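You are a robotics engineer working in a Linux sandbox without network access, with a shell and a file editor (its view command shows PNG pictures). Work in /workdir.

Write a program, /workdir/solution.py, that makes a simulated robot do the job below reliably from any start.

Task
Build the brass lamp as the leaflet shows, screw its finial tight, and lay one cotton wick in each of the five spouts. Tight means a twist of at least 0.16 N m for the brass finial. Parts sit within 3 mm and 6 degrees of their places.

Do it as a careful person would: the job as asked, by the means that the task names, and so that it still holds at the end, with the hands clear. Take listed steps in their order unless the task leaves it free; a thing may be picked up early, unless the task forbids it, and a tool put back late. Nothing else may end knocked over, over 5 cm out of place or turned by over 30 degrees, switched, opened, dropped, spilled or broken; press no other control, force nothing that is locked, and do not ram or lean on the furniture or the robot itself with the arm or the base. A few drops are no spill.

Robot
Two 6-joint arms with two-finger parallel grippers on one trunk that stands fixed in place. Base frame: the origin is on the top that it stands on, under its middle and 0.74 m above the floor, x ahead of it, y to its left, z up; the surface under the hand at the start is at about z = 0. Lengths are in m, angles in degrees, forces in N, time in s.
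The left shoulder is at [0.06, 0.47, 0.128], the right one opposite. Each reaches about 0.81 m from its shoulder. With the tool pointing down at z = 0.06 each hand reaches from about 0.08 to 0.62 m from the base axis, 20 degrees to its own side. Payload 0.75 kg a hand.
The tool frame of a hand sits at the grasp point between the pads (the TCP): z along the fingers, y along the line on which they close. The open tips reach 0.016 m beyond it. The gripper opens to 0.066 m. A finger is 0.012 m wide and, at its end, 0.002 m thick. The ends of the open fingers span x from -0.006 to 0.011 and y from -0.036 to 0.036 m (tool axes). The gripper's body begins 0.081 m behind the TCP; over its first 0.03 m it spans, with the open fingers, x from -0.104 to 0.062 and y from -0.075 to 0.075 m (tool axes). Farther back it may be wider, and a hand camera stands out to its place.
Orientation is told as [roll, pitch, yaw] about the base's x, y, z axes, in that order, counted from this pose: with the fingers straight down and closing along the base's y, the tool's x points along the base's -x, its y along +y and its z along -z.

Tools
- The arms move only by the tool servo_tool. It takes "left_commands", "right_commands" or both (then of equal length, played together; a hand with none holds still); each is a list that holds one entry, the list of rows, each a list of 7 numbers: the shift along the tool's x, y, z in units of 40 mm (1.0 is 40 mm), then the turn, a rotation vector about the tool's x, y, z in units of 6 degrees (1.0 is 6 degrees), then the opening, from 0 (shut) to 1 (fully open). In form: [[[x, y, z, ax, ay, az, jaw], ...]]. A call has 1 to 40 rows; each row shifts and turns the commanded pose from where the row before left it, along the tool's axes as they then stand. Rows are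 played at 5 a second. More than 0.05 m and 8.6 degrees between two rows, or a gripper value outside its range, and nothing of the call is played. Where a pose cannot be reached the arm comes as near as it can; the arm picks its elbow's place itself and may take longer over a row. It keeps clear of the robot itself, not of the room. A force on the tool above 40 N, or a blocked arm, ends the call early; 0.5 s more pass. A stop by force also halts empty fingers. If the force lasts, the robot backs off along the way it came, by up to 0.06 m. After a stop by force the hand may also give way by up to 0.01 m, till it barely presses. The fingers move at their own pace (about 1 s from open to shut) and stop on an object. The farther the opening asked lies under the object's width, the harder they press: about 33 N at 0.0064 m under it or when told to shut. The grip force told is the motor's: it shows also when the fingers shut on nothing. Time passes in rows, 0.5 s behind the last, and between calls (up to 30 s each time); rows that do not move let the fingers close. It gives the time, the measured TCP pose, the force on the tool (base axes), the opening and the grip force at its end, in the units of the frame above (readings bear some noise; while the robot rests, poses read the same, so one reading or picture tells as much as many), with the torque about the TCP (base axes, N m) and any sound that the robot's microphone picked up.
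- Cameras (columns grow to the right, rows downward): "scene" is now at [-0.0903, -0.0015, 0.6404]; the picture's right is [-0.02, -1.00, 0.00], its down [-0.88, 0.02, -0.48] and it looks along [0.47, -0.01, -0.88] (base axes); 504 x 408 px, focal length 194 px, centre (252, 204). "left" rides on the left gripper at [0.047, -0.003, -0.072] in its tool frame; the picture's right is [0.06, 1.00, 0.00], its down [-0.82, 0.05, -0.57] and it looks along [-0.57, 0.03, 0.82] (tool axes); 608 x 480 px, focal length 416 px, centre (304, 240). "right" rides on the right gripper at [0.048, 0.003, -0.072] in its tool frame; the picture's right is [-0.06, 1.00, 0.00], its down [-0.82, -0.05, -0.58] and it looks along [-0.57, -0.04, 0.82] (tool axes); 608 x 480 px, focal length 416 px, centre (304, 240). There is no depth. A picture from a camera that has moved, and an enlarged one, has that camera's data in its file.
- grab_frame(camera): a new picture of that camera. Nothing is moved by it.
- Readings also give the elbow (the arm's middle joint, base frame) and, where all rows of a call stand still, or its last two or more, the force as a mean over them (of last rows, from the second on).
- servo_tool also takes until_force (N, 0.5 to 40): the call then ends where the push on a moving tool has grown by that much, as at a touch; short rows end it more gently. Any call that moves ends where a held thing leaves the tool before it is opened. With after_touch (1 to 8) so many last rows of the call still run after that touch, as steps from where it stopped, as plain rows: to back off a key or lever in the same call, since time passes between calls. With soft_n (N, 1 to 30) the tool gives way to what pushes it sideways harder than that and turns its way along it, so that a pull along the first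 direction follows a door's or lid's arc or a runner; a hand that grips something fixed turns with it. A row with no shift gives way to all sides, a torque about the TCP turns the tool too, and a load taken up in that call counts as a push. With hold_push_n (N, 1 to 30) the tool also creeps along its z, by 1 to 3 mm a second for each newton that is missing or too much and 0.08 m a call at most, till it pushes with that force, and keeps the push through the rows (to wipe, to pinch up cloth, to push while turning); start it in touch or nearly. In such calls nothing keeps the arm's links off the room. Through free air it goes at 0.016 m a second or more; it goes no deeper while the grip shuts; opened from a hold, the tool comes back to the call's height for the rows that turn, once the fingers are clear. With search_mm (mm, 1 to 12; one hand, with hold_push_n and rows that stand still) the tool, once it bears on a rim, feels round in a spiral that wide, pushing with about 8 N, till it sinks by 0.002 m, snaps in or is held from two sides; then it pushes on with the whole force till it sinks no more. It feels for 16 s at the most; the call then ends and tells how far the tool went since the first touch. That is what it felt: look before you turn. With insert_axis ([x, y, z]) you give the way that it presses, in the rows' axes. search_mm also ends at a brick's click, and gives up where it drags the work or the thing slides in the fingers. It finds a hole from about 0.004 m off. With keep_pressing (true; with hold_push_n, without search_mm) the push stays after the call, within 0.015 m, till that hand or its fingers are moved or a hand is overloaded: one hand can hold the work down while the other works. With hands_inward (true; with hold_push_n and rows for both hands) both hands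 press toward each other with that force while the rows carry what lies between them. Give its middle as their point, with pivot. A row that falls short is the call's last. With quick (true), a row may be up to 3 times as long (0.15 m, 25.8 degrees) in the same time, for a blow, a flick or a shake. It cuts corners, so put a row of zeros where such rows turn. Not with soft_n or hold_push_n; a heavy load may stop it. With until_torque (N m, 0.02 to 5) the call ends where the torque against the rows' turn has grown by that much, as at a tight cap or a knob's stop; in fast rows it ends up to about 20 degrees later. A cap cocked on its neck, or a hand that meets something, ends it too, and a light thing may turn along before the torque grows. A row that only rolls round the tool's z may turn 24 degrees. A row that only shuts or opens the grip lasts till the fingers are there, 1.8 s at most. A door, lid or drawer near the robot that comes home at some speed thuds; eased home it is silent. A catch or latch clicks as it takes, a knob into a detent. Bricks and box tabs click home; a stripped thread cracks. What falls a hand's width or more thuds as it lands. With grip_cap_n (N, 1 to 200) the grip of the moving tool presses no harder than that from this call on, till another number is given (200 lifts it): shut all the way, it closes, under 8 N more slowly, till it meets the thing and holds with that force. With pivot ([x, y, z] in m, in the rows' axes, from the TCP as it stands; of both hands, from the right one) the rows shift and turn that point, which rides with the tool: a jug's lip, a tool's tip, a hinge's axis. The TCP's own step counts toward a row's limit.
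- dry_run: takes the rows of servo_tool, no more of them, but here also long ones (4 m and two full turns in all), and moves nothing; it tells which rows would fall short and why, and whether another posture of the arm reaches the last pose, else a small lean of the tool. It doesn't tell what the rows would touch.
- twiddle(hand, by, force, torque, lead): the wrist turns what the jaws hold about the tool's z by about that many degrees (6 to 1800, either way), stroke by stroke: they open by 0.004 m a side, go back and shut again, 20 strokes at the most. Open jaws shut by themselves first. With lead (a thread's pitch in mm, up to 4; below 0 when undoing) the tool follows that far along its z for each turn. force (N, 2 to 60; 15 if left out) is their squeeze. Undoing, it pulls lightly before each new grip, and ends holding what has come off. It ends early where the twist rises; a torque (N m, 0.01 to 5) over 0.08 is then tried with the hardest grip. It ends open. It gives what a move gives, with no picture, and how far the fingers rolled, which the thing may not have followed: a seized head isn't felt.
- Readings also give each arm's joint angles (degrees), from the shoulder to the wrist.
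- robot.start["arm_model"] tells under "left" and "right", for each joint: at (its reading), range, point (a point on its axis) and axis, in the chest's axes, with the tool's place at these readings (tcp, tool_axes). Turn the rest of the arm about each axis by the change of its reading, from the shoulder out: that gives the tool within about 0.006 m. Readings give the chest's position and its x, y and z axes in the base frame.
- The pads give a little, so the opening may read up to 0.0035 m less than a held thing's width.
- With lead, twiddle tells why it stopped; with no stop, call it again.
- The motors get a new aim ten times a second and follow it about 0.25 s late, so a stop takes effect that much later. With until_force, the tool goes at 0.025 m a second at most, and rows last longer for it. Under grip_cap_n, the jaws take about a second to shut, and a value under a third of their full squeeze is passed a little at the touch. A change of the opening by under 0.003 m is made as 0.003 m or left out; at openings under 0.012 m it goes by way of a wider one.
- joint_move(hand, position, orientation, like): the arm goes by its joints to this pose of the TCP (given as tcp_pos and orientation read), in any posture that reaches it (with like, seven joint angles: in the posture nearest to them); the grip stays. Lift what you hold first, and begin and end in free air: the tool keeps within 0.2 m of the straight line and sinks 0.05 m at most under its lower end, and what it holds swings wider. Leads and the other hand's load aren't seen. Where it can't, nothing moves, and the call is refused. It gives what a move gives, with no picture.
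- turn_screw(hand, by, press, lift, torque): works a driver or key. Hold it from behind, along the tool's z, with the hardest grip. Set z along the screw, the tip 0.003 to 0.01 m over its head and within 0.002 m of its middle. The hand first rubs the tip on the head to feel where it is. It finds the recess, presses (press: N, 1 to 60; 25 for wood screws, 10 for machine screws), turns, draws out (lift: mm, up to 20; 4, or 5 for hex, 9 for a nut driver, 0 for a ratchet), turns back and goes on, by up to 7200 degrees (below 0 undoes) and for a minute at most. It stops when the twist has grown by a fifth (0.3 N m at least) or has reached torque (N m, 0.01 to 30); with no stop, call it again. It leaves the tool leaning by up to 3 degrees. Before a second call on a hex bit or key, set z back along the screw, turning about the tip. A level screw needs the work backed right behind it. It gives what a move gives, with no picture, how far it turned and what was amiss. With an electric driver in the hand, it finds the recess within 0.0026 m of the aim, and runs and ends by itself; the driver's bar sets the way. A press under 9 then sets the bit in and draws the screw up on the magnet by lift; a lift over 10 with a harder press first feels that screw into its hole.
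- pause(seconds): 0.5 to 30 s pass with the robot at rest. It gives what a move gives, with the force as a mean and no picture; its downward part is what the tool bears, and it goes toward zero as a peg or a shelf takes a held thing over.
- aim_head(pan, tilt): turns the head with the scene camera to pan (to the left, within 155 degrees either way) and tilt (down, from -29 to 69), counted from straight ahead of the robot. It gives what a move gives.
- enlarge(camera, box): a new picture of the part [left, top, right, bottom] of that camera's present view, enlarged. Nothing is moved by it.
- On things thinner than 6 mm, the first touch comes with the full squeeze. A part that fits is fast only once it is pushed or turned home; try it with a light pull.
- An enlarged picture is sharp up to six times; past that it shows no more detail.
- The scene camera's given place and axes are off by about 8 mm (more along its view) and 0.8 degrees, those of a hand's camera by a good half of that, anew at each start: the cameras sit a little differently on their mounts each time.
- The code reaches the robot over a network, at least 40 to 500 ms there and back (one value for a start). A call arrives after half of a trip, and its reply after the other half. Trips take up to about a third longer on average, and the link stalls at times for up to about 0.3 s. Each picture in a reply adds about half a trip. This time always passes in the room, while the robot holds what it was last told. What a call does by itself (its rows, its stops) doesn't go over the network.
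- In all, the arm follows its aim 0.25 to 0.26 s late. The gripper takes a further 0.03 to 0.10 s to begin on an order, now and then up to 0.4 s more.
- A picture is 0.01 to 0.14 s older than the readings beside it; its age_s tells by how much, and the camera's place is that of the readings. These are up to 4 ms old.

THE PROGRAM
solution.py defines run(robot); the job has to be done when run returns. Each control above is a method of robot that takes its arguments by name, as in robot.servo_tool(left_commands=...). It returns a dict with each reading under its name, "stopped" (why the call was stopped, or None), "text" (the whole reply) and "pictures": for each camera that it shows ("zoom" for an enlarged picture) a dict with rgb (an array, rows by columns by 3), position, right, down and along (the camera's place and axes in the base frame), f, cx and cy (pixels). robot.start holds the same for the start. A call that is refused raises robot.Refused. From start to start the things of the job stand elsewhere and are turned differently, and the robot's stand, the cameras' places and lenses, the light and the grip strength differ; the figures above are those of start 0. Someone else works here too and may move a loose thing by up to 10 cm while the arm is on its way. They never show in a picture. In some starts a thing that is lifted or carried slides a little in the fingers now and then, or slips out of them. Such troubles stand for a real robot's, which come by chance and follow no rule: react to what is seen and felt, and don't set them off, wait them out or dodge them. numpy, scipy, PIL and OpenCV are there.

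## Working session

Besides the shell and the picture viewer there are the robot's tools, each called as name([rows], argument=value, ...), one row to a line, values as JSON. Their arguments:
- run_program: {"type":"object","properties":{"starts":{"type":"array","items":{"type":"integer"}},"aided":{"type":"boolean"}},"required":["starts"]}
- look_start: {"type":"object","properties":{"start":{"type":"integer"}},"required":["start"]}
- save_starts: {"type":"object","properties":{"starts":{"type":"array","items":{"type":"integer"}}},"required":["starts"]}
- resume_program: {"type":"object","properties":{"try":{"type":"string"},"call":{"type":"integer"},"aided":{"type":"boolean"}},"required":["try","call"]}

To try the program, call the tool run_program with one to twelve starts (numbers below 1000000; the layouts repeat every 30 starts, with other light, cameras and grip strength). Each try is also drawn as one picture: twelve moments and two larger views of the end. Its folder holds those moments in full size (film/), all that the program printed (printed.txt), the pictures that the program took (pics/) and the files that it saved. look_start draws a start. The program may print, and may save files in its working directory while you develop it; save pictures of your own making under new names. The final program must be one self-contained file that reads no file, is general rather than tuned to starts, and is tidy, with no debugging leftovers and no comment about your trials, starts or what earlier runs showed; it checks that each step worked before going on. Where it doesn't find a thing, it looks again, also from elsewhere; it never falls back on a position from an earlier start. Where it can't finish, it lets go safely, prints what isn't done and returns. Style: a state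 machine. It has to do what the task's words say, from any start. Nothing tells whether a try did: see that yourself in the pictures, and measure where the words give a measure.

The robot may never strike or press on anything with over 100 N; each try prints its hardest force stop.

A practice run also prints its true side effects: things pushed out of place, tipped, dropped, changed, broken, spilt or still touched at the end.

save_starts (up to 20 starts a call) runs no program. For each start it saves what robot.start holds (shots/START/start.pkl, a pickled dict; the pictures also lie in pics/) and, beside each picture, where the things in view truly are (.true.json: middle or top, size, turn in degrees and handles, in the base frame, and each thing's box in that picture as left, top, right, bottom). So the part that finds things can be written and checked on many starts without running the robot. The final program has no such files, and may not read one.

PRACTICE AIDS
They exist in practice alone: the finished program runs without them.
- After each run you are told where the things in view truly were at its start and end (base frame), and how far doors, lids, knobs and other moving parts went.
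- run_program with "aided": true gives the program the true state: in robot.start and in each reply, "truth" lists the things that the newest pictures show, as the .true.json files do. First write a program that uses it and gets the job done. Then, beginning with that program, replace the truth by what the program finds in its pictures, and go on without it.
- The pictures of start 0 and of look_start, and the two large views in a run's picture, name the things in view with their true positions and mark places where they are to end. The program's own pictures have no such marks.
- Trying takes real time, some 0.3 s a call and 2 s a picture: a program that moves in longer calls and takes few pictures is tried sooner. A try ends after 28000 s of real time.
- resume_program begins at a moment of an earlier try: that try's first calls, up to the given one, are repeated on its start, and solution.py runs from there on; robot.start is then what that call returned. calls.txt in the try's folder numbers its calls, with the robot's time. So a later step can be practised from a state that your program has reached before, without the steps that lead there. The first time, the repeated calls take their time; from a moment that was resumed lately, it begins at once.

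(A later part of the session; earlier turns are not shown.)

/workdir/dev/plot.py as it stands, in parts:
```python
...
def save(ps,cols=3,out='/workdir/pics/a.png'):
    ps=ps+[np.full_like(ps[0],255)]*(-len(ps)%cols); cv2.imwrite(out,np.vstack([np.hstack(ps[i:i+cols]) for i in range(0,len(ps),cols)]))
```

View /workdir/runs/029_start112/film.png

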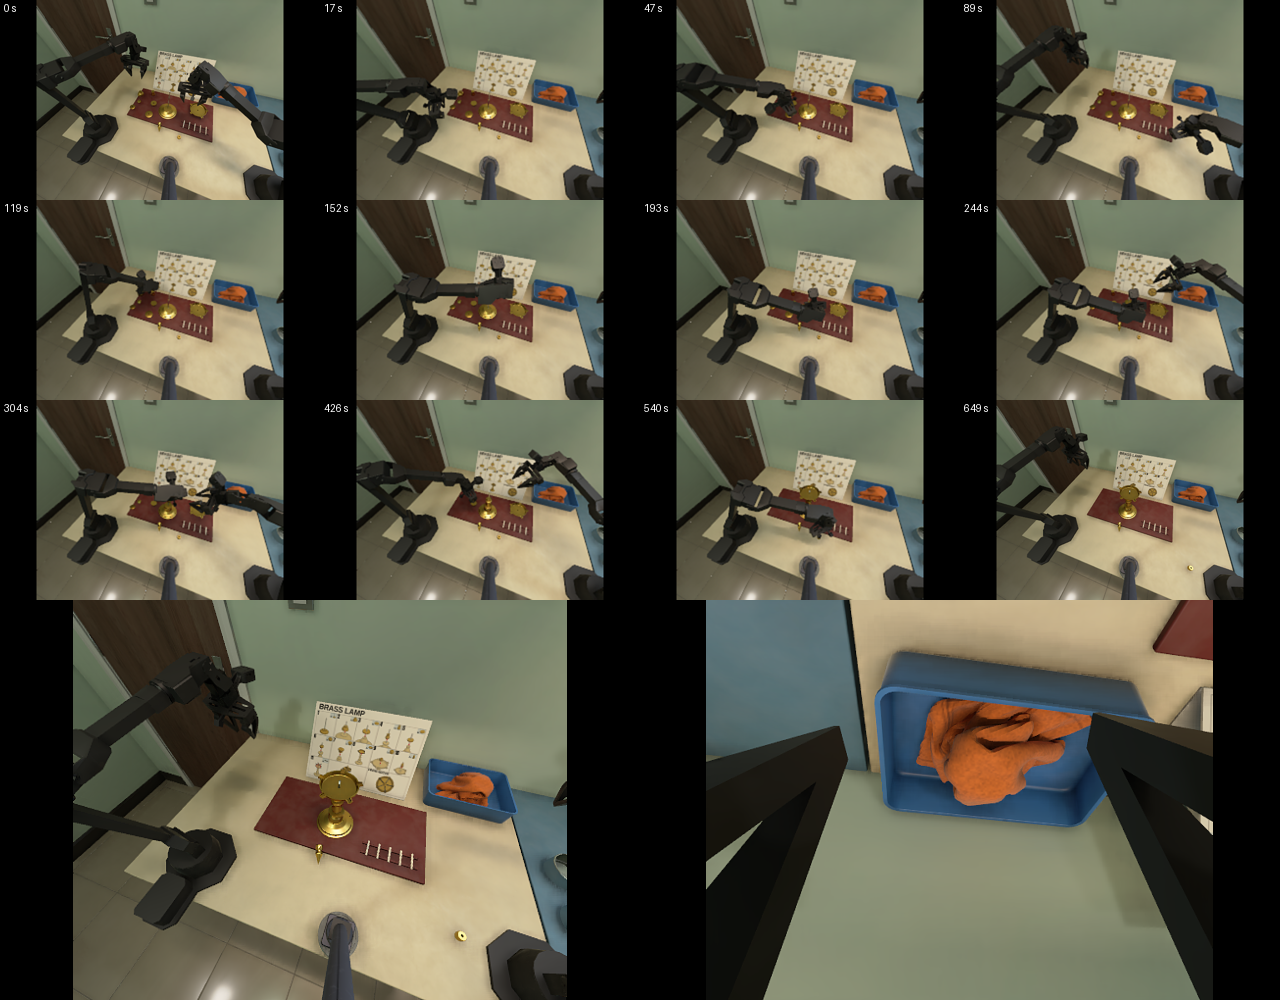

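View /workdir/runs/029_start103/film.png

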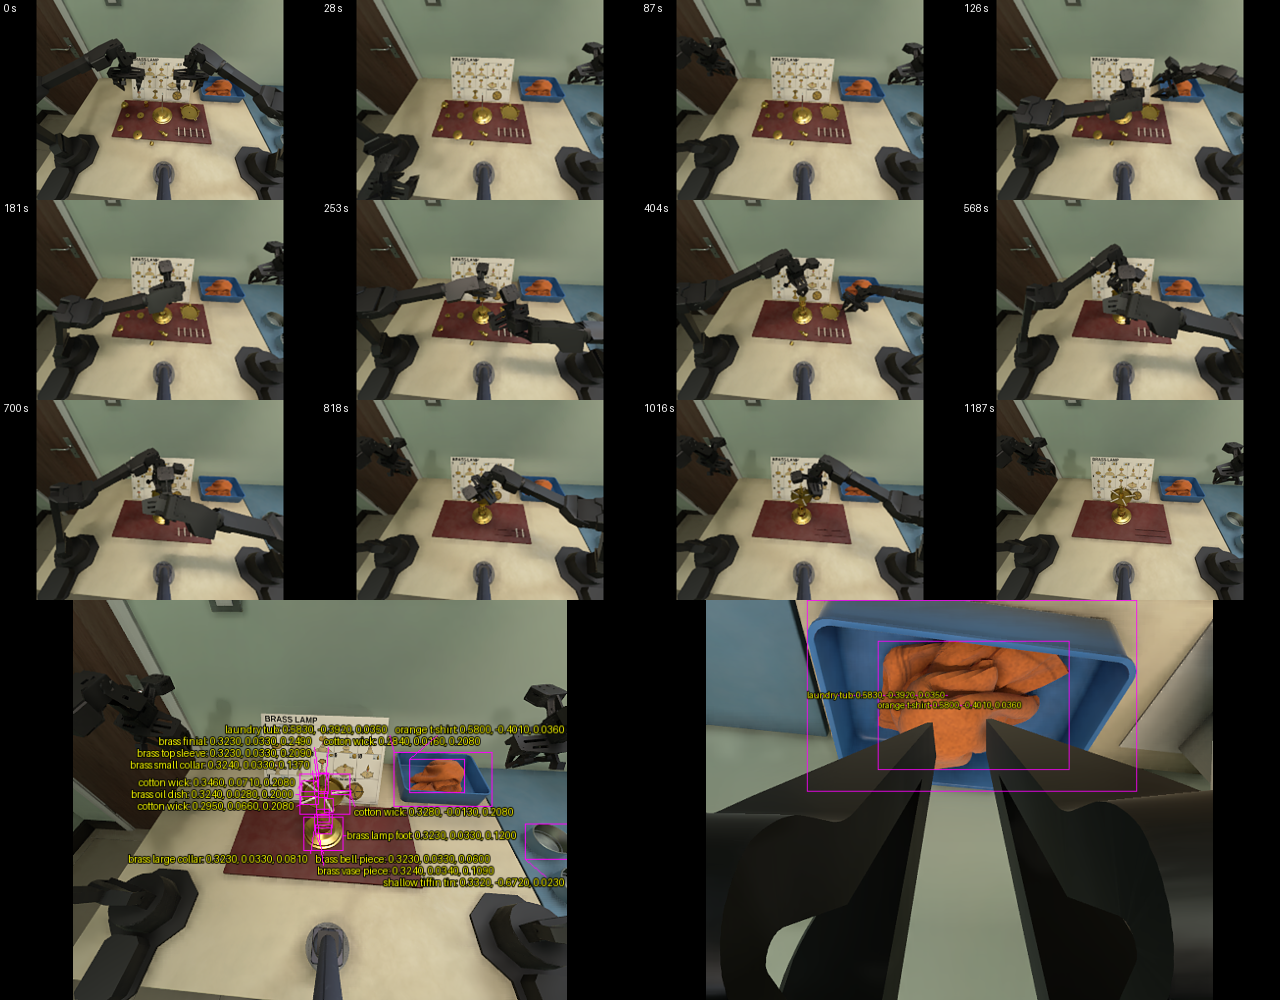

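```bash
cd /workdir; cat src/e_world.py | sed -n 1,210p | grep -v "# dev"; sed -n 1,135p src/f_find.py
```

```text
# ---------------------------------------------------------------------------- the room

@dataclass(eq=False)
class Part:
    """A part and its pose: in the room or, while it is held, in the tool's axes."""
    shape: Shape
    pose: Pose
    score: float = 0.0

    @property
    def middle(self):
        return self.pose.at(self.shape.middle)

    @property
    def in_dish(self):
        return self.shape is WICK and self.middle[2] > SEATS[DISH]


def balls_in(low, high, radius):
    """Balls (x, y, z, radius) that fill a box; all given in mm."""
    lines = [np.linspace(a + radius, b - radius, 1 + math.ceil((b - a - 2 * radius) / (1.7 * radius + 1)))
             for a, b in zip(low, high)]
    return np.stack(np.meshgrid(*lines, [radius]), -1).reshape(-1, 4) * MM


def moved_balls(pose, balls):
    points = pose.apply(balls[..., :3])
    return np.concatenate([points, np.broadcast_to(balls[..., 3:], points.shape[:-1] + (1,))], -1)


FINGER_BALLS = np.vstack([
    balls_in((back, 0, z - half), (front, 2 * half, z + half), half) for z, back, front, half in (
        (15, -1.5, 7.7, 1), (11, -3, 9, 1.8), (6, -5, 10, 3), (-1, -7, 12, 4.5), (-11, -11, 14, 7),
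        (-24, -16, 18, 9.5), (-40, -24, 22, 13), (-57, -29, 25, 15))])
BODY_BALLS = np.vstack([
    balls_in((-34, -77, -104), (22, 77, -70), 12),
    balls_in((-110, -28, -142), (-54, 28, -89), 14),
    balls_in((24, -23, -106), (66, 23, -68), 14),
    balls_in((-62, -18, -136), (-26, 18, -100), 18)])
WRIST_BALLS = balls_in((-38, -38, -235), (38, 38, -95), 38)


def hand_balls(width):
    finger = FINGER_BALLS + [0, width / 2, 0, 0]
    return np.vstack([finger, finger * [1, -1, 1, 1], BODY_BALLS, WRIST_BALLS])


def link_balls(arm, q):
    """Balls along the upper arm and the forearm."""
    elbow, wrist, _, _ = arm.linkage.chain(q + arm.calibration.offsets)
    shoulder = arm.linkage.shoulder
    points = np.stack([a + share * (b - a) for a, b in ((shoulder, elbow), (elbow, wrist))
                       for share in (0.17, 0.33, 0.5, 0.67, 0.83, 1)][2:], -2)
    balls = np.concatenate([points, np.full(points.shape[:-1] + (1,), 0.04)], -1)
    return moved_balls(arm.calibration.base, balls)


def arm_balls(arm, q, width=FULL_OPENING, held=None):
    """The links, the hand and what it holds, as balls in the room."""
    hand = hand_balls(width)
    if held:
        hand = np.vstack([hand, moved_balls(held.pose, held.shape.balls())])
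    return np.concatenate([link_balls(arm, q), moved_balls(arm.calibration.tool(q), hand)], -2)


def ball_gaps(these, those):
    """The gap between each of these balls and the nearest of those."""
    those = np.swapaxes(those, -1, -2)
    squares = (np.sum(these[..., :3] ** 2, -1, keepdims=True) - 2 * these[..., :3] @ those[..., :3, :]
               + np.sum(those[..., :3, :] ** 2, -2, keepdims=True))
    return (np.sqrt(np.maximum(squares, 0)) - these[..., 3:] - those[..., 3:, :]).min(-1)


def own_gap(arm, q):
    """The gap between the hand's body and the arm that carries it."""
    body = moved_balls(arm.calibration.tool(q), BODY_BALLS)
    return ball_gaps(link_balls(arm, q)[..., :-1, :], body).min(-1)


def in_the_way(arm, q, balls):
    return ball_gaps(arm_balls(arm, q), balls).min() < 0.02


def hidden_by(balls, eye, points):
    """Which points lie behind any of the balls, seen from the eye."""
    rays, centres = points - eye, balls[:, :3] - eye
    depth = unit(rays) @ centres.T
    aside = np.sum(centres ** 2, -1) - depth ** 2
    return np.any((aside < balls[:, 3] ** 2) & (depth > 0.02) & (depth < norm(rays)[:, None]), 1)


class World:
    """What is known of the room: the board, the loose parts and the lamp as far as built."""
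    POST = np.array([[0, 0, -0.05], [0, 0, 0.05], [-0.08, 0, 0.65]])

    def __init__(self, board):
        self.board, self.stand = board, np.zeros(3)  # stand: where the robot's base frame truly lies
        self.loose, self.built = [], []
        self.foot = self.rails = None
        self.doubtful = None  # a part that should be on the rod but hasn't been seen there

    @property
    def parts(self):
        return [part for part in [self.foot, self.doubtful, *self.built, *self.loose] if part]

    def confirm(self):
        self.built.append(self.doubtful)
        self.doubtful = None

    def on_board(self, points):
        return (points - self.board.p) @ self.board.R

    def rod(self, height):
        return flat(self.foot.pose.p) + height * UP

    def placed(self, shape):
        return next((part for part in self.built if part.shape is shape), None)

    def move_lamp(self, point):
        """Notes a new place of the foot, and so of all that sits on it."""
        for part in self.parts[1:]:
            if part.in_dish or part not in self.loose:
                part.pose = part.pose.shifted(flat(point - self.foot.pose.p))
        self.foot = Part(FOOT, Pose.upright(flat(point) + BOARD_TOP * UP))

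    def empty_seats(self):
        """Where the wicks are to lie in the spouts that have none yet."""
        seats = self.placed(DISH).pose @ WICK_SEATS
        wicks = [part.middle for part in self.built if part.shape is WICK]
        return [seats[k] for k in range(5)
                if all(norm(seats[k].at(WICK.middle) - wick) > 0.02 for wick in wicks)]

    def behind_lamp(self, eye, point):
        """Whether the foot or the dish is in the way from the eye to a point on the board."""
        share = (SEATS[DISH] + 0.022 - point[2]) / (eye[2] - point[2])
        if self.placed(DISH) and share < 1 and norm(flat(point + share * (eye - point) - self.rod(0))) < 0.08:
            return True
        return norm(flat(point - self.rod(0))) < FOOT.radius

    def in_work_area(self, points):
        x, y = np.moveaxis(self.on_board(points)[..., :2], -1, 0)
        return (x > -0.3) & (x < BOARD_HALF[0] + 0.035) & (np.abs(y) < BOARD_HALF[1] + 0.1)

    def rails_distance(self, points):
        if self.rails is None:
            return np.inf
        return box_distance(np.abs(self.on_board(points) - self.rails), RAIL_OFFSET * X, RAIL_HALF)

    def ground_distance(self, points):
        local = self.on_board(points)
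        board = box_distance(local, UP * (BOARD_TOP - 0.05), np.append(BOARD_HALF, 0.05))
        return np.minimum(np.minimum(local[..., 2], board), self.rails_distance(points))

    def ground_height(self, points):
        """The top of the table, board, rails or foot; unknown rails may be anywhere on the board."""
        on_board = np.all(np.abs(self.on_board(points)[..., :2]) < BOARD_HALF, -1)
        on_rails = self.rails is None or self.rails_distance(flat(points) + BOARD_TOP * UP) < 0.5 * MM
        on_foot = np.interp(norm(flat(points - self.rod(0))), *FOOT.profile[:0:-1].T, right=0)
        return on_board * np.where(on_rails, RAIL_TOP, BOARD_TOP + on_foot)

    def furniture_distance(self, points):
        """From the camera post, the arms' bases, the leaflet and what stands behind the board."""
        local = self.on_board(points)
        behind = local[..., 0] - BOARD_HALF[0] - 8 * MM
        leaflet = np.maximum.reduce([0.94 * (0.364 * local[..., 2] - behind), local[..., 2] - 0.27,
                                     np.abs(local[..., 1]) - 0.33])
        points = points - self.stand
        mirrored = np.abs(points) * Y + points * (X + UP)
        return np.minimum.reduce([
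            leaflet, np.maximum(-behind + 0.01, local[..., 2] - 0.12),
            rod_distance(points, *self.POST[:2]) - 0.054, rod_distance(points, *self.POST[1:]) - 0.04,
            box_distance(mirrored, np.array([0, 0.47, 0]), np.array([0.135, 0.075, 0.02])),
            box_distance(mirrored, np.array([0.06, 0.47, 0.08]), np.array([0.05, 0.05, 0.08]))])

    def parts_distance(self, points, skip=()):
        """From the rod and the parts, up to 0.1 m."""
        distance = np.full(points.shape[:-1], 0.1)
        if self.foot and self.foot not in skip:
            rod = rod_distance(points, self.rod(0.03), self.rod(ROD_TOP - ROD_RADIUS)) - ROD_RADIUS
            distance = np.minimum(distance, rod)
        for part in self.parts:
            if part not in skip:
                size = max(part.shape.radius, part.shape.height / 2)
                near = np.sum((points - part.middle) ** 2, -1) < (size + 0.08) ** 2
                local = (points[near] - part.pose.p) @ part.pose.R
                distance[near] = np.minimum(distance[near], part.shape.distance(local))
        return distance

    def gaps(self, balls, skip=()):
        """Each ball's gaps to the ground, to the furniture and to the parts."""
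        points = balls[..., :3]
        return np.array([self.ground_distance(points), self.furniture_distance(points),
                         self.parts_distance(points, skip)]) - balls[..., 3]

    def rested(self, shape, pose, way=-UP):
        """The pose shifted along a downward direction until the part touches the ground."""
        points = shape.rings().reshape(-1, 3)
        for _ in range(6):
            gap = self.ground_distance(pose.apply(points)).min()
            pose = pose.shifted(way * gap / max(-way[2], 0.3))
        return pose

    def nearest_edge(self, shape, pose):
        """The direction of a board edge that the part may be leaning on, or None."""
        beyond = np.abs(self.on_board(pose.apply(shape.rings().reshape(-1, 3)))[:, :2]) - BOARD_HALF
        if beyond.max(1).min() > 6 * MM or beyond.max() < -2 * MM:
            return None
        return self.board.R[:, 1 - np.argmax(beyond.max(0))]


# ---------------------------------------------------------------------------- finding things

def fit_part(edges, picture, pose, prior, search, screen=None):
    """Fits a part's edges within a search distance; screen holds balls that may hide some."""
    def outline(picture, pose):
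        for points, normals, judge in edges(picture, pose):
            seen = slice(None) if screen is None else ~hidden_by(screen, picture.pose.p, points)
            yield points[seen], normals[seen], judge

    scale = picture.scale(pose.p)
    widest, finest = max(search * scale, 4), max(0.5 * MM * scale, 3)
    reaches = np.geomspace(widest, finest, 2 + int(math.log2(1 + widest / finest)))
    return fit_outline(outline, [picture], pose, prior, [*reaches, finest])


def fit_carried(shape, picture, pose, rises, screen):
    """Fits a held part, starting from each of these heights above the pose till it fits well."""
    best, prior = None, spread(2.5 * MM, 4 * DEG)
    for rise in rises:
        fit = fit_part(shape.outline, picture, pose.shifted(rise * UP), prior, 5 * MM, screen)
        if best is None or fit.support > best.support + 0.1:
            best = fit
        if best.support > 0.7:
            break
    return best


def bore_shows(shape, picture, pose):
    """How plainly a dark bore shows where the pose has one (0 to 1)."""
    for points, _, judge in shape.face_edges(pose.inverse().at(picture.pose.p)):
        if judge is hole_edge:
            rim = pose.apply(points)
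            inner, outer = (picture.sample(picture.project(rim.mean(0) + size * (rim - rim.mean(0))))
                            for size in (0.5, 1.6))
            return hole_edge(inner, outer).mean()
    return 0.0


def fit_resting(shape, picture, pose, world, search):
    """The best fit of a part that lies level or, across an edge or other things, aslant."""
    way = unit(pose.at(shape.middle) - picture.pose.p)
    starts, edge = [(pose, 0.3 * DEG)], world.nearest_edge(shape, world.rested(shape, pose, way))
    if edge is not None:
        middle = Pose(pose.at(shape.middle), np.eye(3))
        starts += [(middle @ Pose(np.zeros(3), turn(edge, lean * DEG)) @ middle.inverse() @ pose, 6 * DEG)
                   for lean in (0, -20, 20)]
    elif shape is DISH:
        starts.append((pose, 7 * DEG))
    fits = []
    for pose, lean in starts:
        prior = spread(np.array([search, search, 0.7 * MM]), np.array([lean, lean, 15 * DEG]))
        for width in (search, search / 3):
            fit = fit_part(shape.outline, picture, world.rested(shape, pose, way), prior, width)
            pose = fit.pose
        fits.append(Part(shape, pose, fit.support + 0.15 * bore_shows(shape, picture, pose)
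                         - 0.07 * (lean > 1 * DEG)))
        if fits[0].score > 0.95:
            break
    return max(fits, key=lambda part: part.score)


def brass_blobs(picture, world, known):
    """The brass areas of the work area, less the known parts: (corner, mask, spot) of each."""
    mask = is_brass(picture.rgb) > 0.5
    for part in known:
        mask &= part.shape.paint(picture, part.pose, np.zeros(mask.shape, np.uint8)) == 0
    mask[rows, columns] = world.in_work_area(picture.on_level(np.column_stack([columns, rows]), 0.02))
    labels, _ = ndimage.label(ndimage.binary_opening(ndimage.binary_fill_holes(mask), iterations=2))
    for label, box in enumerate(ndimage.find_objects(labels), 1):
        corner, blob = np.array([box[1].start, box[0].start]), labels[box] == label
        yield corner, blob, picture.on_level(corner + np.argwhere(blob).mean(0)[::-1], 0.025)


def match_silhouettes(picture, corner, blob, spot, shapes):
    """The shapes and resting poses whose silhouettes best match a brass area."""
    scale = picture.scale(spot)
    zoom, border, area = min(1.0, 700 / scale), int(0.012 * scale), blob.sum() / scale ** 2
    padded = cv2.resize(np.pad(blob, border).astype(np.float32), None, fx=zoom, fy=zoom,
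                        interpolation=cv2.INTER_AREA)
    matches = []
    for shape in shapes:
        half = int(1.35 * math.hypot(shape.radius, shape.height / 2) * scale * zoom) + 4
        for axes in shape.resting_axes() if area > shape.radius * shape.height else ():
            pose = Pose(spot - axes @ shape.middle, axes)
            inside = shape.paint(picture, pose, np.zeros((2 * half + 1,) * 2, np.uint8), zoom,
                                 picture.project(spot) - half / zoom)
            around = cv2.dilate(inside, np.ones((5, 5), np.uint8)) - inside
            kernel = inside / inside.sum() - 0.6 * around / max(around.sum(), 1)
            response = cv2.filter2D(padded, -1, kernel, borderType=cv2.BORDER_CONSTANT)
            _, score, _, place = cv2.minMaxLoc(response)
            middle = picture.on_level((np.array(place) + 0.5) / zoom - 0.5 + corner - border, 0.025)
            matches.append(Part(shape, pose.shifted(middle - spot), score + 0.04 * (axes[2, 2] > 0.99)))
    kept = []
    for match in sorted(matches, key=lambda match: -match.score):
        if match.score > max(0.55, kept[0].score - 0.15 if kept else 0) and len(kept) < 6 and all(
                other.shape is not match.shape or angle_between(match.pose.axis, other.pose.axis) > 0.7
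                for other in kept):
            kept.append(match)
    return kept


def recognise(pictures, shapes, world, known=()):
    """Finds at most one part of each shape among the brass things in these pictures."""
    found = []
    for least in (0.8, 0.68, 0.58):
        missing = [shape for shape in shapes if all(part.shape is not shape for part in found)]
        candidates, spots = [], []
        for picture in pictures if missing else ():
            for corner, blob, spot in brass_blobs(picture, world, [*known, *found]):
                whole = corner.min() > 1 and np.all(corner + blob.shape[::-1] < picture.size - 1)
                if any(norm(spot - other) < 0.01 for other in spots) or (least > 0.7 and not whole):
                    continue
                spots += [spot] * bool(whole)
                for match in match_silhouettes(picture, corner, blob, spot, missing):
                    part = fit_resting(match.shape, picture, match.pose, world, 4 * MM)
                    part.score = 0.6 * part.score + 0.4 * match.score
                    candidates.append((part, picture))
        for part, picture in sorted(candidates, key=lambda entry: -entry[0].score):
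            taken, own = np.zeros((2, *picture.rgb.shape[:2]), np.uint8)
            for other in found:
                other.shape.paint(picture, other.pose, taken)
            part.shape.paint(picture, part.pose, own)
            if (part.score > least and (own & taken).sum() < 0.4 * own.sum()
                    and all(other.shape is not part.shape for other in found)):
                found.append(part)
    return found


def is_cotton(rgb):
    return (rgb[..., 1] > 70) & (redness(rgb) < 0.2) & (yellowness(rgb) < 0.3)


def cotton_mask(picture, world):
    """The pixels that are pale on the board or, once no brass lies there, whiter than the open table."""
```

```bash
cd /workdir; sed -n 470,675p runs/029_start103/calls.txt | awk '{printf "%s:%s:%s ", $1,$2,substr($4,1,4)}'; echo; ls runs/029_start103/pics/*.png | tail -60 | xargs -n1 basename | tr '\n' ' '
```

```text
470:819.7:serv 471:820.9:serv 472:822.9:serv 473:824.3:serv 474:829.3:serv 475:838.1:serv 476:838.2:enla 477:840.1:serv 478:841.7:serv 479:842.9:serv 480:844.1:serv 481:846.4:serv 482:848.0:serv 483:854.2:serv 484:854.3:grab 485:856.6:serv 486:858.0:serv 487:859.1:serv 488:860.5:serv 489:866.9:serv 490:867.0:enla 491:868.9:serv 492:870.5:serv 493:872.8:serv 494:874.4:serv 495:878.7:serv 496:878.8:grab 497:881.1:serv 498:882.5:serv 499:884.5:serv 500:885.9:serv 501:889.9:serv 502:894.4:serv 503:894.4:enla 504:901.6:serv 505:901.7:grab 506:903.6:serv 507:905.4:serv 508:906.5:serv 509:908.1:serv 510:909.1:serv 511:909.2:grab 512:911.5:serv 513:912.7:serv 514:914.7:serv 515:916.2:serv 516:920.1:serv 517:920.2:grab 518:922.1:serv 519:923.9:serv 520:925.1:serv 521:926.3:serv 522:927.5:serv 523:928.7:serv 524:929.9:serv 525:931.8:serv 526:933.4:serv 527:934.4:serv 528:934.5:grab 529:936.8:serv 530:938.0:serv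 531:939.2:serv 532:940.4:serv 533:941.5:serv 534:942.7:serv 535:943.9:serv 536:945.1:serv 537:946.3:serv 538:947.5:serv 539:948.7:serv 540:949.9:serv 541:951.1:serv 542:952.5:serv 543:953.5:serv 544:958.0:serv 545:958.0:enla 546:964.4:serv 547:964.4:grab 548:966.3:serv 549:967.7:serv 550:969.5:serv 551:971.1:serv 552:972.5:serv 553:972.5:grab 554:975.1:serv 555:976.5:serv 556:977.6:serv 557:978.8:serv 558:980.0:serv 559:981.2:serv 560:982.4:serv 561:983.6:serv 562:985.0:serv 563:986.6:serv 564:995.1:serv 565:998.9:serv 566:999.0:grab 567:1000.9:serv 568:1002.7:serv 569:1003.9:serv 570:1005.0:serv 571:1006.2:serv 572:1007.4:serv 573:1008.6:serv 574:1009.8:serv 575:1011.0:serv 576:1013.1:serv 577:1014.1:serv 578:1014.1:grab 579:1016.4:serv 580:1017.6:serv 581:1018.8:serv 582:1020.0:serv 583:1021.2:serv 584:1022.4:serv 585:1023.6:serv 586:1024.8:serv 587:1026.0:serv 588:1027.1:serv 589:1028.5:serv 590:1029.7:serv 591:1031.1:serv 592:1035.4:serv 593:1039.9:serv 594:1040.0:enla 595:1051.3:serv 596:1052.3:serv 597:1052.3:grab 598:1054.2:serv 599:1056.0:serv 600:1057.2:serv 601:1059.1:serv 602:1060.7:serv 603:1062.1:serv 604:1062.3:grab 605:1064.6:serv 606:1066.0:serv 607:1067.7:serv 608:1068.9:serv 609:1070.0:serv 610:1071.2:serv 611:1072.4:serv 612:1073.6:serv 613:1074.8:serv 614:1076.2:serv 615:1085.7:serv 616:1088.9:serv 617:1089.0:grab 618:1091.0:serv 619:1092.4:serv 620:1093.8:serv 621:1094.9:paus 622:1096.0:paus 623:1097.6:serv 624:1098.6:serv 625:1102.0:serv 626:1102.1:enla 627:1102.2:enla 628:1102.3:enla 629:1103.7:serv 630:1103.8:enla 631:1103.9:enla 632:1105.6:serv 633:1110.1:serv 634:1110.1:enla 635:1117.0:serv 636:1117.1:grab 637:1119.0:serv 638:1120.5:serv 639:1122.4:serv 640:1124.0:serv 641:1126.0:serv 642:1126.0:grab 643:1128.3:serv 644:1129.5:serv 645:1130.9:serv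 646:1132.1:serv 647:1133.3:serv 648:1134.5:serv 649:1135.7:serv 650:1136.9:serv 651:1138.1:serv 652:1139.2:serv 653:1140.9:serv 654:1148.9:serv 655:1152.2:serv 656:1152.3:grab 657:1154.2:serv 658:1155.7:serv 659:1156.9:serv 660:1159.0:serv 661:1160.6:serv 662:1162.6:serv 663:1162.7:grab 664:1165.0:serv 665:1166.3:serv 666:1167.5:serv 667:1168.7:serv 668:1170.7:serv 669:1172.1:serv 670:1175.8:serv 671:1180.2:serv 672:1180.3:enla 673:1185.9:serv 674:1186.9:serv 
344_zoom.png 346_zoom.png 356_zoom.png 361_zoom.png 366_zoom.png 371_zoom.png 376_zoom.png 382_zoom.png 387_zoom.png 392_zoom.png 397_zoom.png 403_zoom.png 408_zoom.png 413_zoom.png 418_zoom.png 423_zoom.png 429_zoom.png 434_zoom.png 439_zoom.png 444_zoom.png 449_zoom.png 455_zoom.png 460_zoom.png 468_zoom.png 469_zoom.png 471_zoom.png 478_left.png 487_zoom.png 496_right.png 502_zoom.png 510_right.png 527_zoom.png 535_right.png 542_zoom.png 548_right.png 555_zoom.png 557_left.png 563_left.png 570_left.png 581_left.png 598_zoom.png 601_left.png 607_left.png 620_right.png 632_right.png 649_zoom.png 652_left.png 659_left.png 673_right.png 682_zoom.png 683_zoom.png 684_zoom.png 686_zoom.png 687_zoom.png 690_zoom.png 692_left.png 698_left.png 713_right.png 720_right.png 729_zoom.png 
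```

```bash
cd /workdir; python - <<'E'
from PIL import Image, ImageDraw
d='runs/029_start103/pics/'
names='555_zoom 557_left 563_left 570_left 581_left 598_zoom 601_left 607_left 620_right 632_right 649_zoom 652_left 659_left 673_right 690_zoom 692_left 698_left 713_right 720_right 729_zoom'.split()
W,H=380,300
im=Image.new('RGB',(W*5,H*4))
for i,n in enumerate(names):
    p=Image.open(d+n+'.png').convert('RGB'); p.thumbnail((W,H)); ImageDraw.Draw(p).text((4,4),n,fill=(0,255,255)); im.paste(p,(i%5*W,i//5*H))
im.save('pics/a.png')
E
sed -n 575,670p src/g_plan.py; grep -n "def " src/g_plan.py; sed -n 215,290p src/f_find.py | grep -v "# dev"
```

```text
3:def posture_cost(arm, q):
13:def rate(world, arm, stages, width=FULL_OPENING, skip=(), others=None, room=1 * MM):
34:def backed_off(tool, distance=0.05):
56:def plan_transfer(world, arms, part, grasps, goals, goal_costs, hover):
71:    def askew(tools):
75:    def placing_costs(arm, start, grip):
103:def spout_costs(world, arms, yaws):
114:def plan_threading(world, arms, part):
124:def plan_wick(world, arms, wick, seat):
150:    def step(self):
155:    def pace(self):
158:    def tool(self, point):
163:def plan_strokes(world, arms, skip):
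181:def plan_screwing(world, stroke, part):
188:def free_spots(world, part, taker, count=10):
205:def plan_standing(world, arms, part, taker=None):
213:def plan_laying(world, arms, part, taker=None):
228:def rolled(pose, angles):
233:def rolling_tools(pose, grip, count):
244:def plan_rolling(world, arms, dish):
260:def viewpoints(arm, targets, yaws, tilts, distances, dip=0.0):
268:def plan_calibration(world, arm, random, count=7):
286:def plan_view(world, arm, target, tilts, distances, dip=8 * DEG):
293:def plan_watching(world, arm, slopes, points, others, later, screen, wanted):
321:def waypoints_near(arm, ends, random, count=70):
334:def plan_route(world, arm, goal, others, room, random):
336:    def measure(q):
340:    def free(q):
347:    def obstacle(a, b):
def cotton_on_brass(picture):
    """For each pixel, how much it looks like cotton rather than brass or glare (0 to 1)."""
    green = ndimage.grey_opening(picture.rgb[..., 1], 7)
    glare = ramp(green / ndimage.maximum_filter(cv2.medianBlur(green, 5), 121), 0.94, 0.98)
    return is_grey(picture.rgb) * (1 - glare)


def dish_bed(points):
    """The least height of a wick's axis on the dish's floor, in a spout or across the rim."""
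    seat, radius = WICK_SEATS[0], norm(points)
    aside = radius * np.abs(wrap(5 * np.arctan2(points[:, 1], points[:, 0]))) / 5
    spout = (radius > 50 * MM) * (radius - seat.p[0]) * seat.axis[2] / seat.axis[0]
    rim = np.interp(radius, np.array([48, 53, 58, 61]) * MM, [0, 13 * MM, 13 * MM, 0])
    return seat.p[2] + np.where(aside < 5 * MM, spout, rim)


def wicks_in_dish(picture, dish):
    """The poses, in the dish's axes, of the wicks that a picture from above shows in it."""
    seat, cell = WICK_SEATS[0], 0.5 * MM

    def square(half):
        line = np.arange(-round(half / cell), round(half / cell) + 1) * cell
        return np.stack(np.meshgrid(line, line, [0.0]), -1)[:, :, 0]

    def raised(points):
        """At the height of a seated wick's axis."""
        heights = seat.p[2] + seat.axis[2] / seat.axis[0] * np.maximum(norm(flat(points)) - seat.p[0], 0)
        return flat(points) + heights[..., None] * UP

    def template(yaw):
        along, across, _ = np.moveaxis(np.abs(square(0.032) @ turn(UP, yaw)), -1, 0)
        beyond = (along - WICK.height * seat.axis[0] / 2) / MM
        core = ramp(across / MM, 2.7, 2.2)
        inside = core * ramp(beyond, 0.25, -0.25)
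        caps = core * ramp(beyond, 4, 3.5) - inside
        flanks = (beyond < 0) * ramp(np.abs(across / MM - 4.6), 1.2, 0.7)
        return (inside - caps - flanks) / inside.sum()

    grid = raised(square(0.085))
    finial = FINIAL.paint(picture, dish.shifted((SEATS[FINIAL] - SEATS[DISH]) * UP),
                          np.zeros(picture.rgb.shape[:2], np.uint8))
    evidence = cv2.remap(np.float32((cotton_on_brass(picture) - 0.4) * (1 - finial)),
                         np.float32(picture.project(dish.apply(grid))), None, cv2.INTER_LINEAR)
    yaws = np.arange(0, 180, 1.5) * DEG
    responses = np.array([cv2.filter2D(evidence, -1, template(yaw)) for yaw in yaws])
    scores = responses.max(0) * (norm(flat(grid)) < DISH.radius)
    for _ in range(5):
        place = np.unravel_index(np.argmax(scores), scores.shape)
        if scores[place] < 0.5:
            return
        middle, along = flat(grid[place]), heading(yaws[np.argmax(responses[:, place[0], place[1]])])
        along *= math.copysign(1, along @ middle)
        reach = WICK.height / 2 * along
        scores[rod_distance(flat(grid), middle - reach, middle + reach) < 5 * MM] = 0
        yield lying_wick(middle - 0.4 * MM * along, along, dish_bed)  # the raised end looks a little long


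def rod_offset(picture, foot, heights, search, screen):
    """How far aside the rod stands in a picture: direction, distance and edge strength."""
    aside = unit(np.cross(foot + heights[0] * UP - picture.pose.p, UP))
    step = 0.1 * MM
    offsets = np.arange(-round(search / step) - 40, round(search / step) + 41) * step
    points = foot + np.arange(*heights, 0.25 * MM)[:, None, None] * UP + offsets[:, None] * aside
    points = points[picture.shows(points).all(1)
                    & ~hidden_by(screen, picture.pose.p, points[:, len(offsets) // 2])]
    if len(points) < 16:
        return aside, 0.0, 0.0
    strip = ndimage.uniform_filter1d(np.log(picture.sample(picture.project(points)) + 12), 8, axis=0)
    edges = np.sqrt(np.minimum(norm(strip[:, 4:] - strip[:, :-4]), 0.3)).mean(0) ** 2
    half = round((THREAD_RADIUS if heights[0] > ROD_TOP - 1.5 * THREAD_LENGTH else ROD_RADIUS) / step)
    pairs = ndimage.gaussian_filter1d(np.sqrt(edges[2 * half:] * edges[:-2 * half]), 1.5)
    best = np.argmax(pairs)
    return aside, offsets[best + half + 2], pairs[best]
```

View /workdir/pics/a.png

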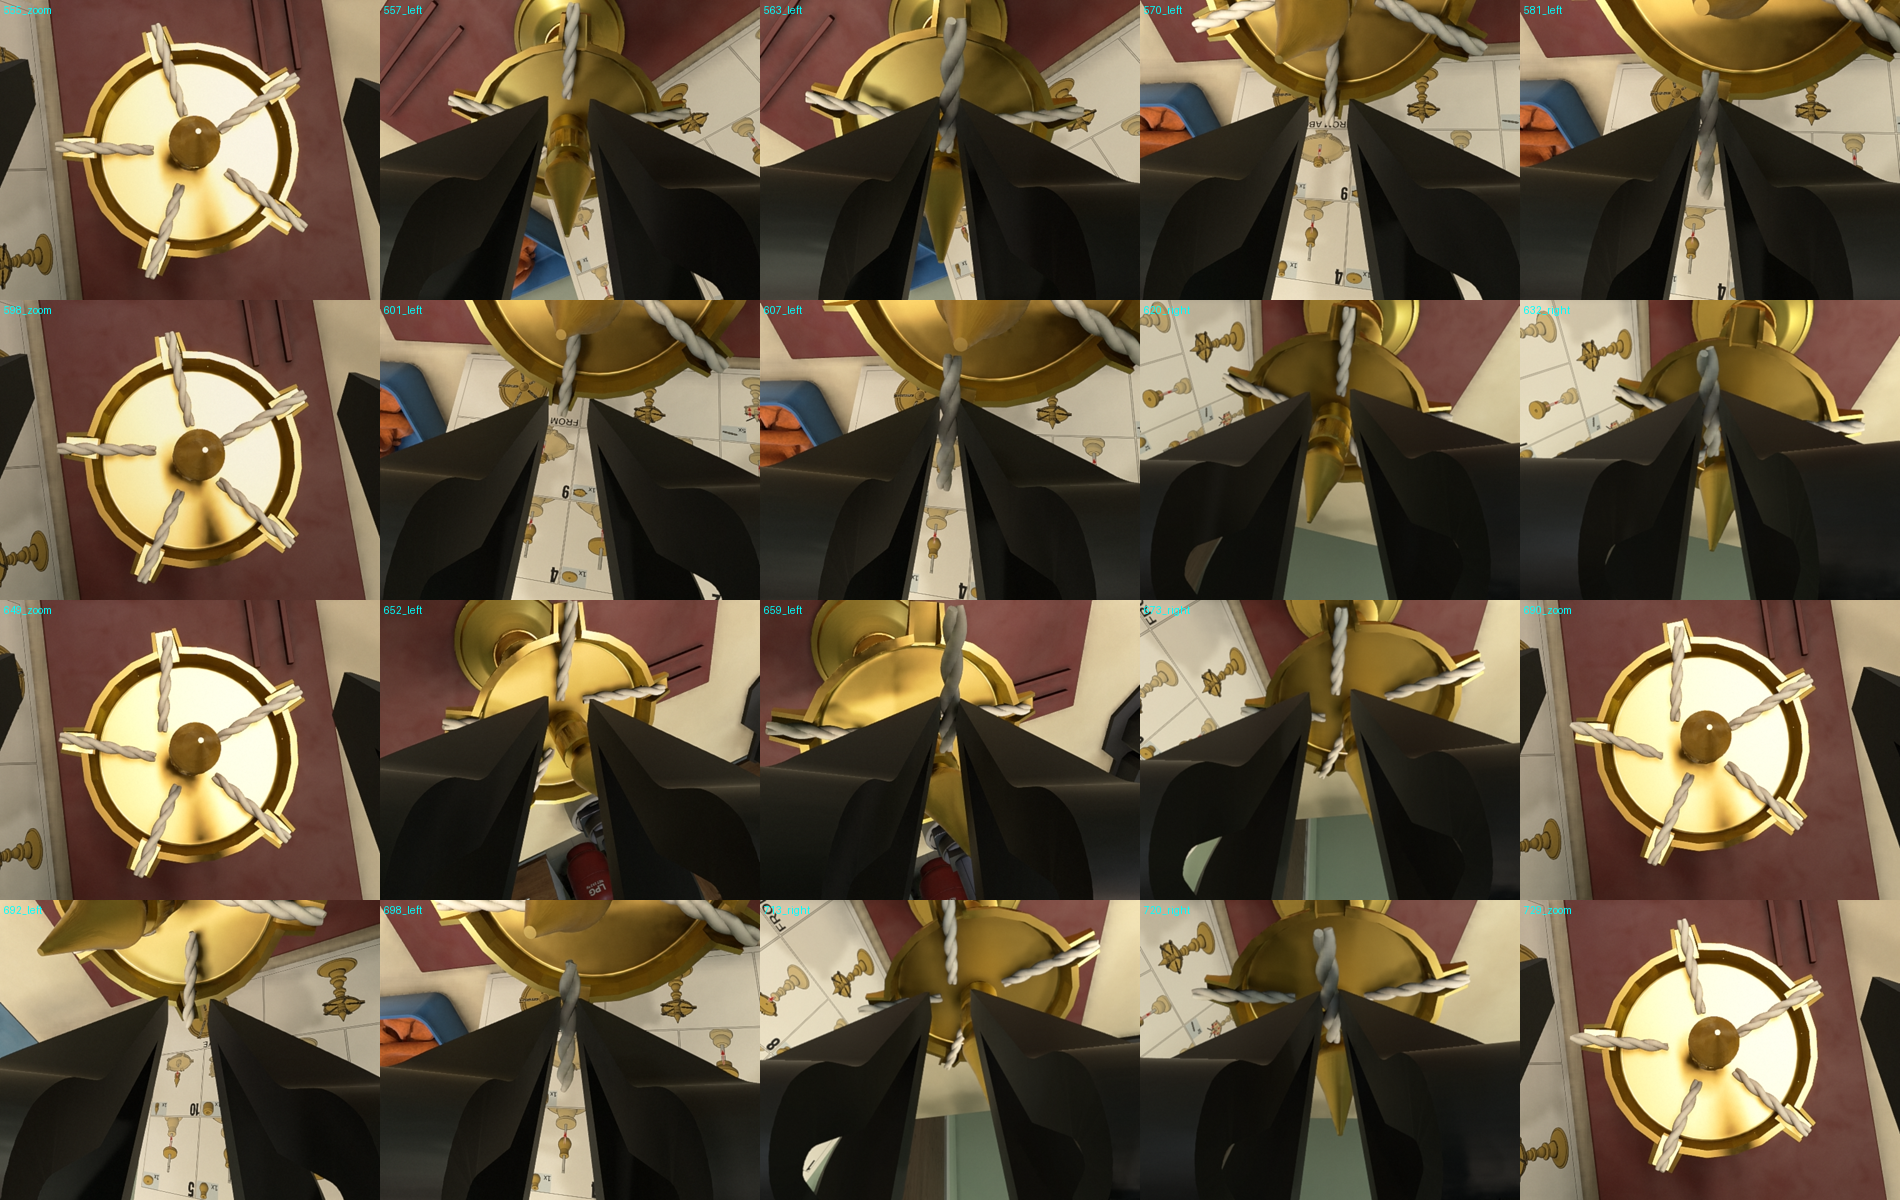

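```bash
cd /workdir; sed -n 228,321p src/c_arm.py | grep -v "# dev"; sed -n 1,142p src/g_plan.py
```

```text
        lag, before, commands = self.q - self.command, self.q, []
        for q, up, down in zip(path, low, high):
            moving = ramp(np.abs(q - before), 0.01 * DEG, 0.04 * DEG)
            lag = lag + moving * (np.where(q > before, up, down) - lag)
            commands.append(q - lag)
            before = q
        return np.array(commands)

    def rows_for(self, commands, quick):
        """servo_tool rows for these commands."""
        commands = np.vstack([self.command, commands])
        while True:
            poses = self.linkage.forward(commands)
            steps = poses[:-1].inverse() @ poses[1:]
            spins = rotation_vector(steps.R)
            long = np.nonzero((norm(steps.p) > 0.049) | (norm(spins) > (25 if quick else 8.5) * DEG))[0]
            if len(long) == 0:
                break
            commands = np.insert(commands, long + 1, (commands[long] + commands[long + 1]) / 2, 0)
        jaw = np.full((len(spins), 1), np.clip(self.jaw / FULL_OPENING, 0, 1))
        return np.hstack([steps.p / 0.04, spins / (6 * DEG), jaw])

    def learn(self, before, commands):
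        """Corrects the tracked command by where the joints have stopped after these commands."""
        expected = before
        for command, low, high in zip(commands, *self.band(commands)):
            expected = np.clip(expected, command + low, command + high)
        self.command = self.command + 0.35 * np.clip(self.q - expected, -2 * DEG, 2 * DEG)

    def timed(self, waypoints, speed=0.04):
        """One set of joint angles per row along the waypoints, easing in and out."""
        corners = np.vstack([self.q, waypoints])
        shares = np.linspace(0, 1, 9)[1:, None, None]
        dense = corners[:-1] + shares * np.diff(corners, axis=0)
        dense = np.vstack([self.q, dense.swapaxes(0, 1).reshape(-1, 6)])
        poses = self.linkage.forward(dense)
        steps = poses[1:].minus(poses[:-1])
        rows = np.maximum(norm(steps[:, :3]) / speed, norm(steps[:, 3:]) / (7 * DEG))
        rows = np.maximum(rows, np.abs(np.diff(dense, axis=0)).max(1) / (10 * DEG))
        done = np.concatenate([[0], np.cumsum(rows + 1e-9)])
        count = math.ceil(done[-1] + (1.2 if speed * done[-1] > 0.012 else 0))
        pace = np.minimum(np.minimum(np.arange(count) + 0.7, count - np.arange(count) - 0.55), 1.4)
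        marks = np.cumsum(pace) / pace.sum() * done[-1]
        return np.column_stack([np.interp(marks, done, column) for column in dense.T])

    def send(self, rows, **options):
        reply = self.robot.servo_tool(**{self.name + "_commands": [np.asarray(rows).tolist()]}, **options)
        self.read(reply)
        if reply["stopped"] or "out of reach" in reply["text"]:
            self.lose_track()
            raise Setback(f"the {self.name} arm was stopped: {reply['stopped'] or 'out of reach'}")

    def follow(self, path, still=0, touching=False, **options):
        """Plays one set of joint angles per row, then some rows that stand still."""
        if not self.linkage.allows(path, 0).all() or np.abs(np.diff(path, axis=0)).max(initial=0) > 1:
            raise Setback(f"the {self.name} arm can't follow that path")
        before, commands = self.q, self.commands_for(path)
        rows = self.rows_for(np.vstack([commands] + [commands[-1]] * still), options.get("quick"))
        for first in range(0, len(rows), 40):
            self.send(rows[first:first + 40], **options)
        self.command = commands[-1]
        if not touching:
            self.learn(before, commands)

    def line(self, start, goal):
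        """Joint angles along a straight line of the tool."""
        twist = goal.minus(start)
        count = 1 + int(max(norm(twist[:3]) / 0.008, norm(twist[3:]) / (4 * DEG)))
        twists = np.outer(np.arange(1, count + 1) / count, twist)
        path = self.joints(start.nudged(twists))
        if not self.linkage.allows(path).all():
            raise Setback(f"the {self.name} arm can't go straight there")
        return path

    def glide(self, goal, speed=0.012, still=0, touching=False):
        """Moves the tool straight to the goal; speed is the distance per row."""
        self.follow(self.timed(self.line(self.pose, goal), speed), still, touching)

    def settle(self, goal, tolerance, point=FINGERTIP, tries=8):
        """Glides there and corrects till a point of the tool is close enough; returns its miss."""
        for attempt in range(tries):
            self.glide(goal, speed=0.008, still=2)
            miss = self.pose.at(point) - goal.at(point)
            blocked = attempt > 0 and norm(miss) > 8 * MM
            if blocked or norm(miss / tolerance) < 1.12 ** attempt:
                break
        return norm(miss)

    def set_jaw(self, width, rows=1, **options):
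        self.jaw = width
        self.send([[0.0] * 6 + [float(np.clip(width / FULL_OPENING, 0, 1))]] * rows, **options)

# ---------------------------------------------------------------------------- planning

def posture_cost(arm, q):
    """Low for postures in which the arm moves freely and precisely, infinite if forbidden."""
    _, _, elbow, forearm, wrist, hand = np.moveaxis(np.abs(q) / DEG, -1, 0)
    cost = (2 * ramp(wrist, 35, 11) + ramp(wrist, 112, 124) + 3 * ramp(elbow, 40, 20)
            + 2 * ramp(elbow, 140, 156) + (forearm / 90) ** 2 + ramp(hand, 130, 171))
    for shunned in arm.shunned:
        cost = cost + 4 * ramp(norm(q - shunned), 45 * DEG, 15 * DEG)
    return np.where(arm.linkage.allows(q, 4 * DEG), cost, np.inf)


def rate(world, arm, stages, width=FULL_OPENING, skip=(), others=None, room=1 * MM):
    """The cost of passing the tool through the stages, each a list of candidate poses.

    It is infinite where a pose is out of reach or leaves less than room to something.
    """
    q = np.stack([arm.joints(stage) for stage in stages], 1)
    cost = posture_cost(arm, q).max(1)
    cost[np.abs(np.diff(q, axis=1)).max((1, 2), initial=0) > 70 * DEG] = np.inf
    for stage in range(len(stages)):
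        left = np.nonzero(np.isfinite(cost))[0]
        for some in np.array_split(left, 1 + len(left) // 300) if len(left) else ():
            balls = arm_balls(arm, q[some, stage], width)
            ground, furniture, parts = world.gaps(balls, skip).min(-1)
            gap = np.minimum.reduce([furniture, parts, own_gap(arm, q[some, stage]) + room + 0.008])
            if others is not None:
                gap = np.minimum(gap, ball_gaps(balls, others).min(-1) - 0.016)
            clear = (gap > room) & (ground > room / 2)
            cost[some] += np.where(clear, 3 * ramp(gap, room + 0.012, room) / len(stages), np.inf)
    return cost


def backed_off(tool, distance=0.05):
    """The pose from which the tool approaches a grasp, and to which it withdraws."""
    return tool.shifted(distance * (0.15 * UP - tool.axis))


@dataclass
class Transfer:
    """How an arm takes a part (grip: the tool in the part's axes) and where it lets it go.

    start is the part's pose, turned by whichever of its symmetries suits the grip. The
    fingers come with the given opening and stop at width.
    """
    cost: float
    arm: Arm
    part: Part
    start: Pose
    grip: Pose
    opening: float
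    width: float
    goal: Pose


def plan_transfer(world, arms, part, grasps, goals, goal_costs, hover):
    """The cheapest way to bring a part to one of the goals, coming down from the height hover.

    The fingers open less wide where there is no room for more.
    """
    shape, best = part.shape, None
    grasps = [(grip, width) for grip, width in grasps
              if np.min(shape.distance(grip.apply(hand_balls(width + 3 * MM)[:, :3]))
                        - hand_balls(width)[:, 3]) > -0.5 * MM]
    grips, width = Pose.stack([grip for grip, _ in grasps]), max(width for _, width in grasps)
    turns = Pose.upright(np.zeros(3), shape.spins())
    if shape.reversible:
        over = Pose(shape.height * UP, turn(X, math.pi)) @ turns
        turns = Pose(np.vstack([turns.p, over.p]), np.vstack([turns.R, over.R]))

    def askew(tools):
        """A cost for fingers that don't close level with each other."""
        return (np.maximum(np.abs(tools.R[:, 2, 1]) - abs(grips.R[0, 2, 1]), 0) / 0.25) ** 2

    def placing_costs(arm, start, grip):
        places = goals @ grip
        rise = np.outer(hover - goals.p[:, 2], UP)
        stages = [places, backed_off(places, shape.withdrawal), places.shifted(rise / 2),
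                  places.shifted(rise)]
        way = np.nan_to_num(norm(arm.joints(places) - arm.joints(start @ grip)))
        return goal_costs + askew(places) + rate(world, arm, stages, width + shape.play, [part]) + way / 4

    picks = (part.pose @ turns @ grips[:, None]).flattened()
    stages = [picks, backed_off(picks, 0.025), backed_off(picks), picks.shifted(0.04 * UP)]
    for opening in (width + 16 * MM, width + 8 * MM)[int(part.in_dish):]:
        for arm in arms:
            crossing = 3 * ramp(-arm.side * part.middle[1], -0.05, 0.2)
            pick_costs = askew(picks) + crossing + rate(world, arm, stages, opening, [part])
            pick_costs = pick_costs.reshape(len(grasps), -1)
            for index in np.argsort(pick_costs.min(1)):
                if pick_costs[index].min() >= (best.cost if best else np.inf):
                    break
                grip, start = grips[index], part.pose @ turns[np.argmin(pick_costs[index])]
                costs = pick_costs[index].min() + placing_costs(arm, start, grip)
                if costs.min() < (best.cost if best else np.inf):
                    best = Transfer(costs.min(), arm, part, start, grip, opening, width,
                                    goals[np.argmin(costs)])
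        if best:
            return best
    return None


def spout_costs(world, arms, yaws):
    """For each turn of the dish on the rod, how hard its farthest spout is to reach with a wick."""
    seats = Pose.upright(world.rod(SEATS[DISH] + 0.04), yaws)[:, None] @ WICK_SEATS
    costs = []
    for tilt, roll in itertools.product((-90, -75, 75, 90), (-20, -10, 0, 10, 20)):
        rolled = Pose.upright(np.zeros(3), (roll + 180 * (tilt < 0)) * DEG)
        tools = seats @ rolled @ next(WICK.grasps([tilt]))[0]
        costs += [posture_cost(arm, arm.joints(tools)) + (roll / 12) ** 2 for arm in arms]
    return np.minimum(np.min(costs, 0), 12).max(1)


def plan_threading(world, arms, part):
    """To the rod; where the hand can't follow all the way, the part slides the rest."""
    slides = np.array([1, 10, 20, 30, 40, 55])[:, None] * MM
    spins = np.arange(0, 360, 10) * DEG
    goals = Pose.upright(world.rod(SEATS[part.shape] + slides[..., None]), spins).flattened()
    costs = slides / 0.012 + (spout_costs(world, arms, spins) if part.shape is DISH else 0 * spins)
    return plan_transfer(world, arms, part, part.shape.grasps(range(-30, 61, 5)), goals,
                         costs.ravel(), ROD_TOP + 0.02)


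def plan_wick(world, arms, wick, seat):
    """To its seat in the dish, rolled about its length if that helps.

    Deep grips near the middle are preferred, and a higher drop is the last resort.
    """
    goals = seat @ Pose.upright(np.zeros(3), np.arange(0, 360, 10) * DEG)
    tilts = [*range(-90, -44, 5), *range(45, 96, 5)]
    grasps, best = list(WICK.grasps(tilts)), None
    for grip, drop, cost in ((0, 0.7, 0), (1, 0.7, 1.5), (2, 0.7, 4), (1, 4, 6), (2, 4, 8), (3, 4, 12)):
        some = grasps[grip * len(tilts):][:len(tilts)]
        if best is None or best.cost > 2 * cost:
            plan = plan_transfer(world, arms, wick, some, goals.shifted(drop * MM * UP), cost,
                                 seat.p[2] + 0.04)
            best = min(filter(None, (best, plan)), key=lambda plan: plan.cost, default=None)
    return best


@dataclass
class Stroke:
```

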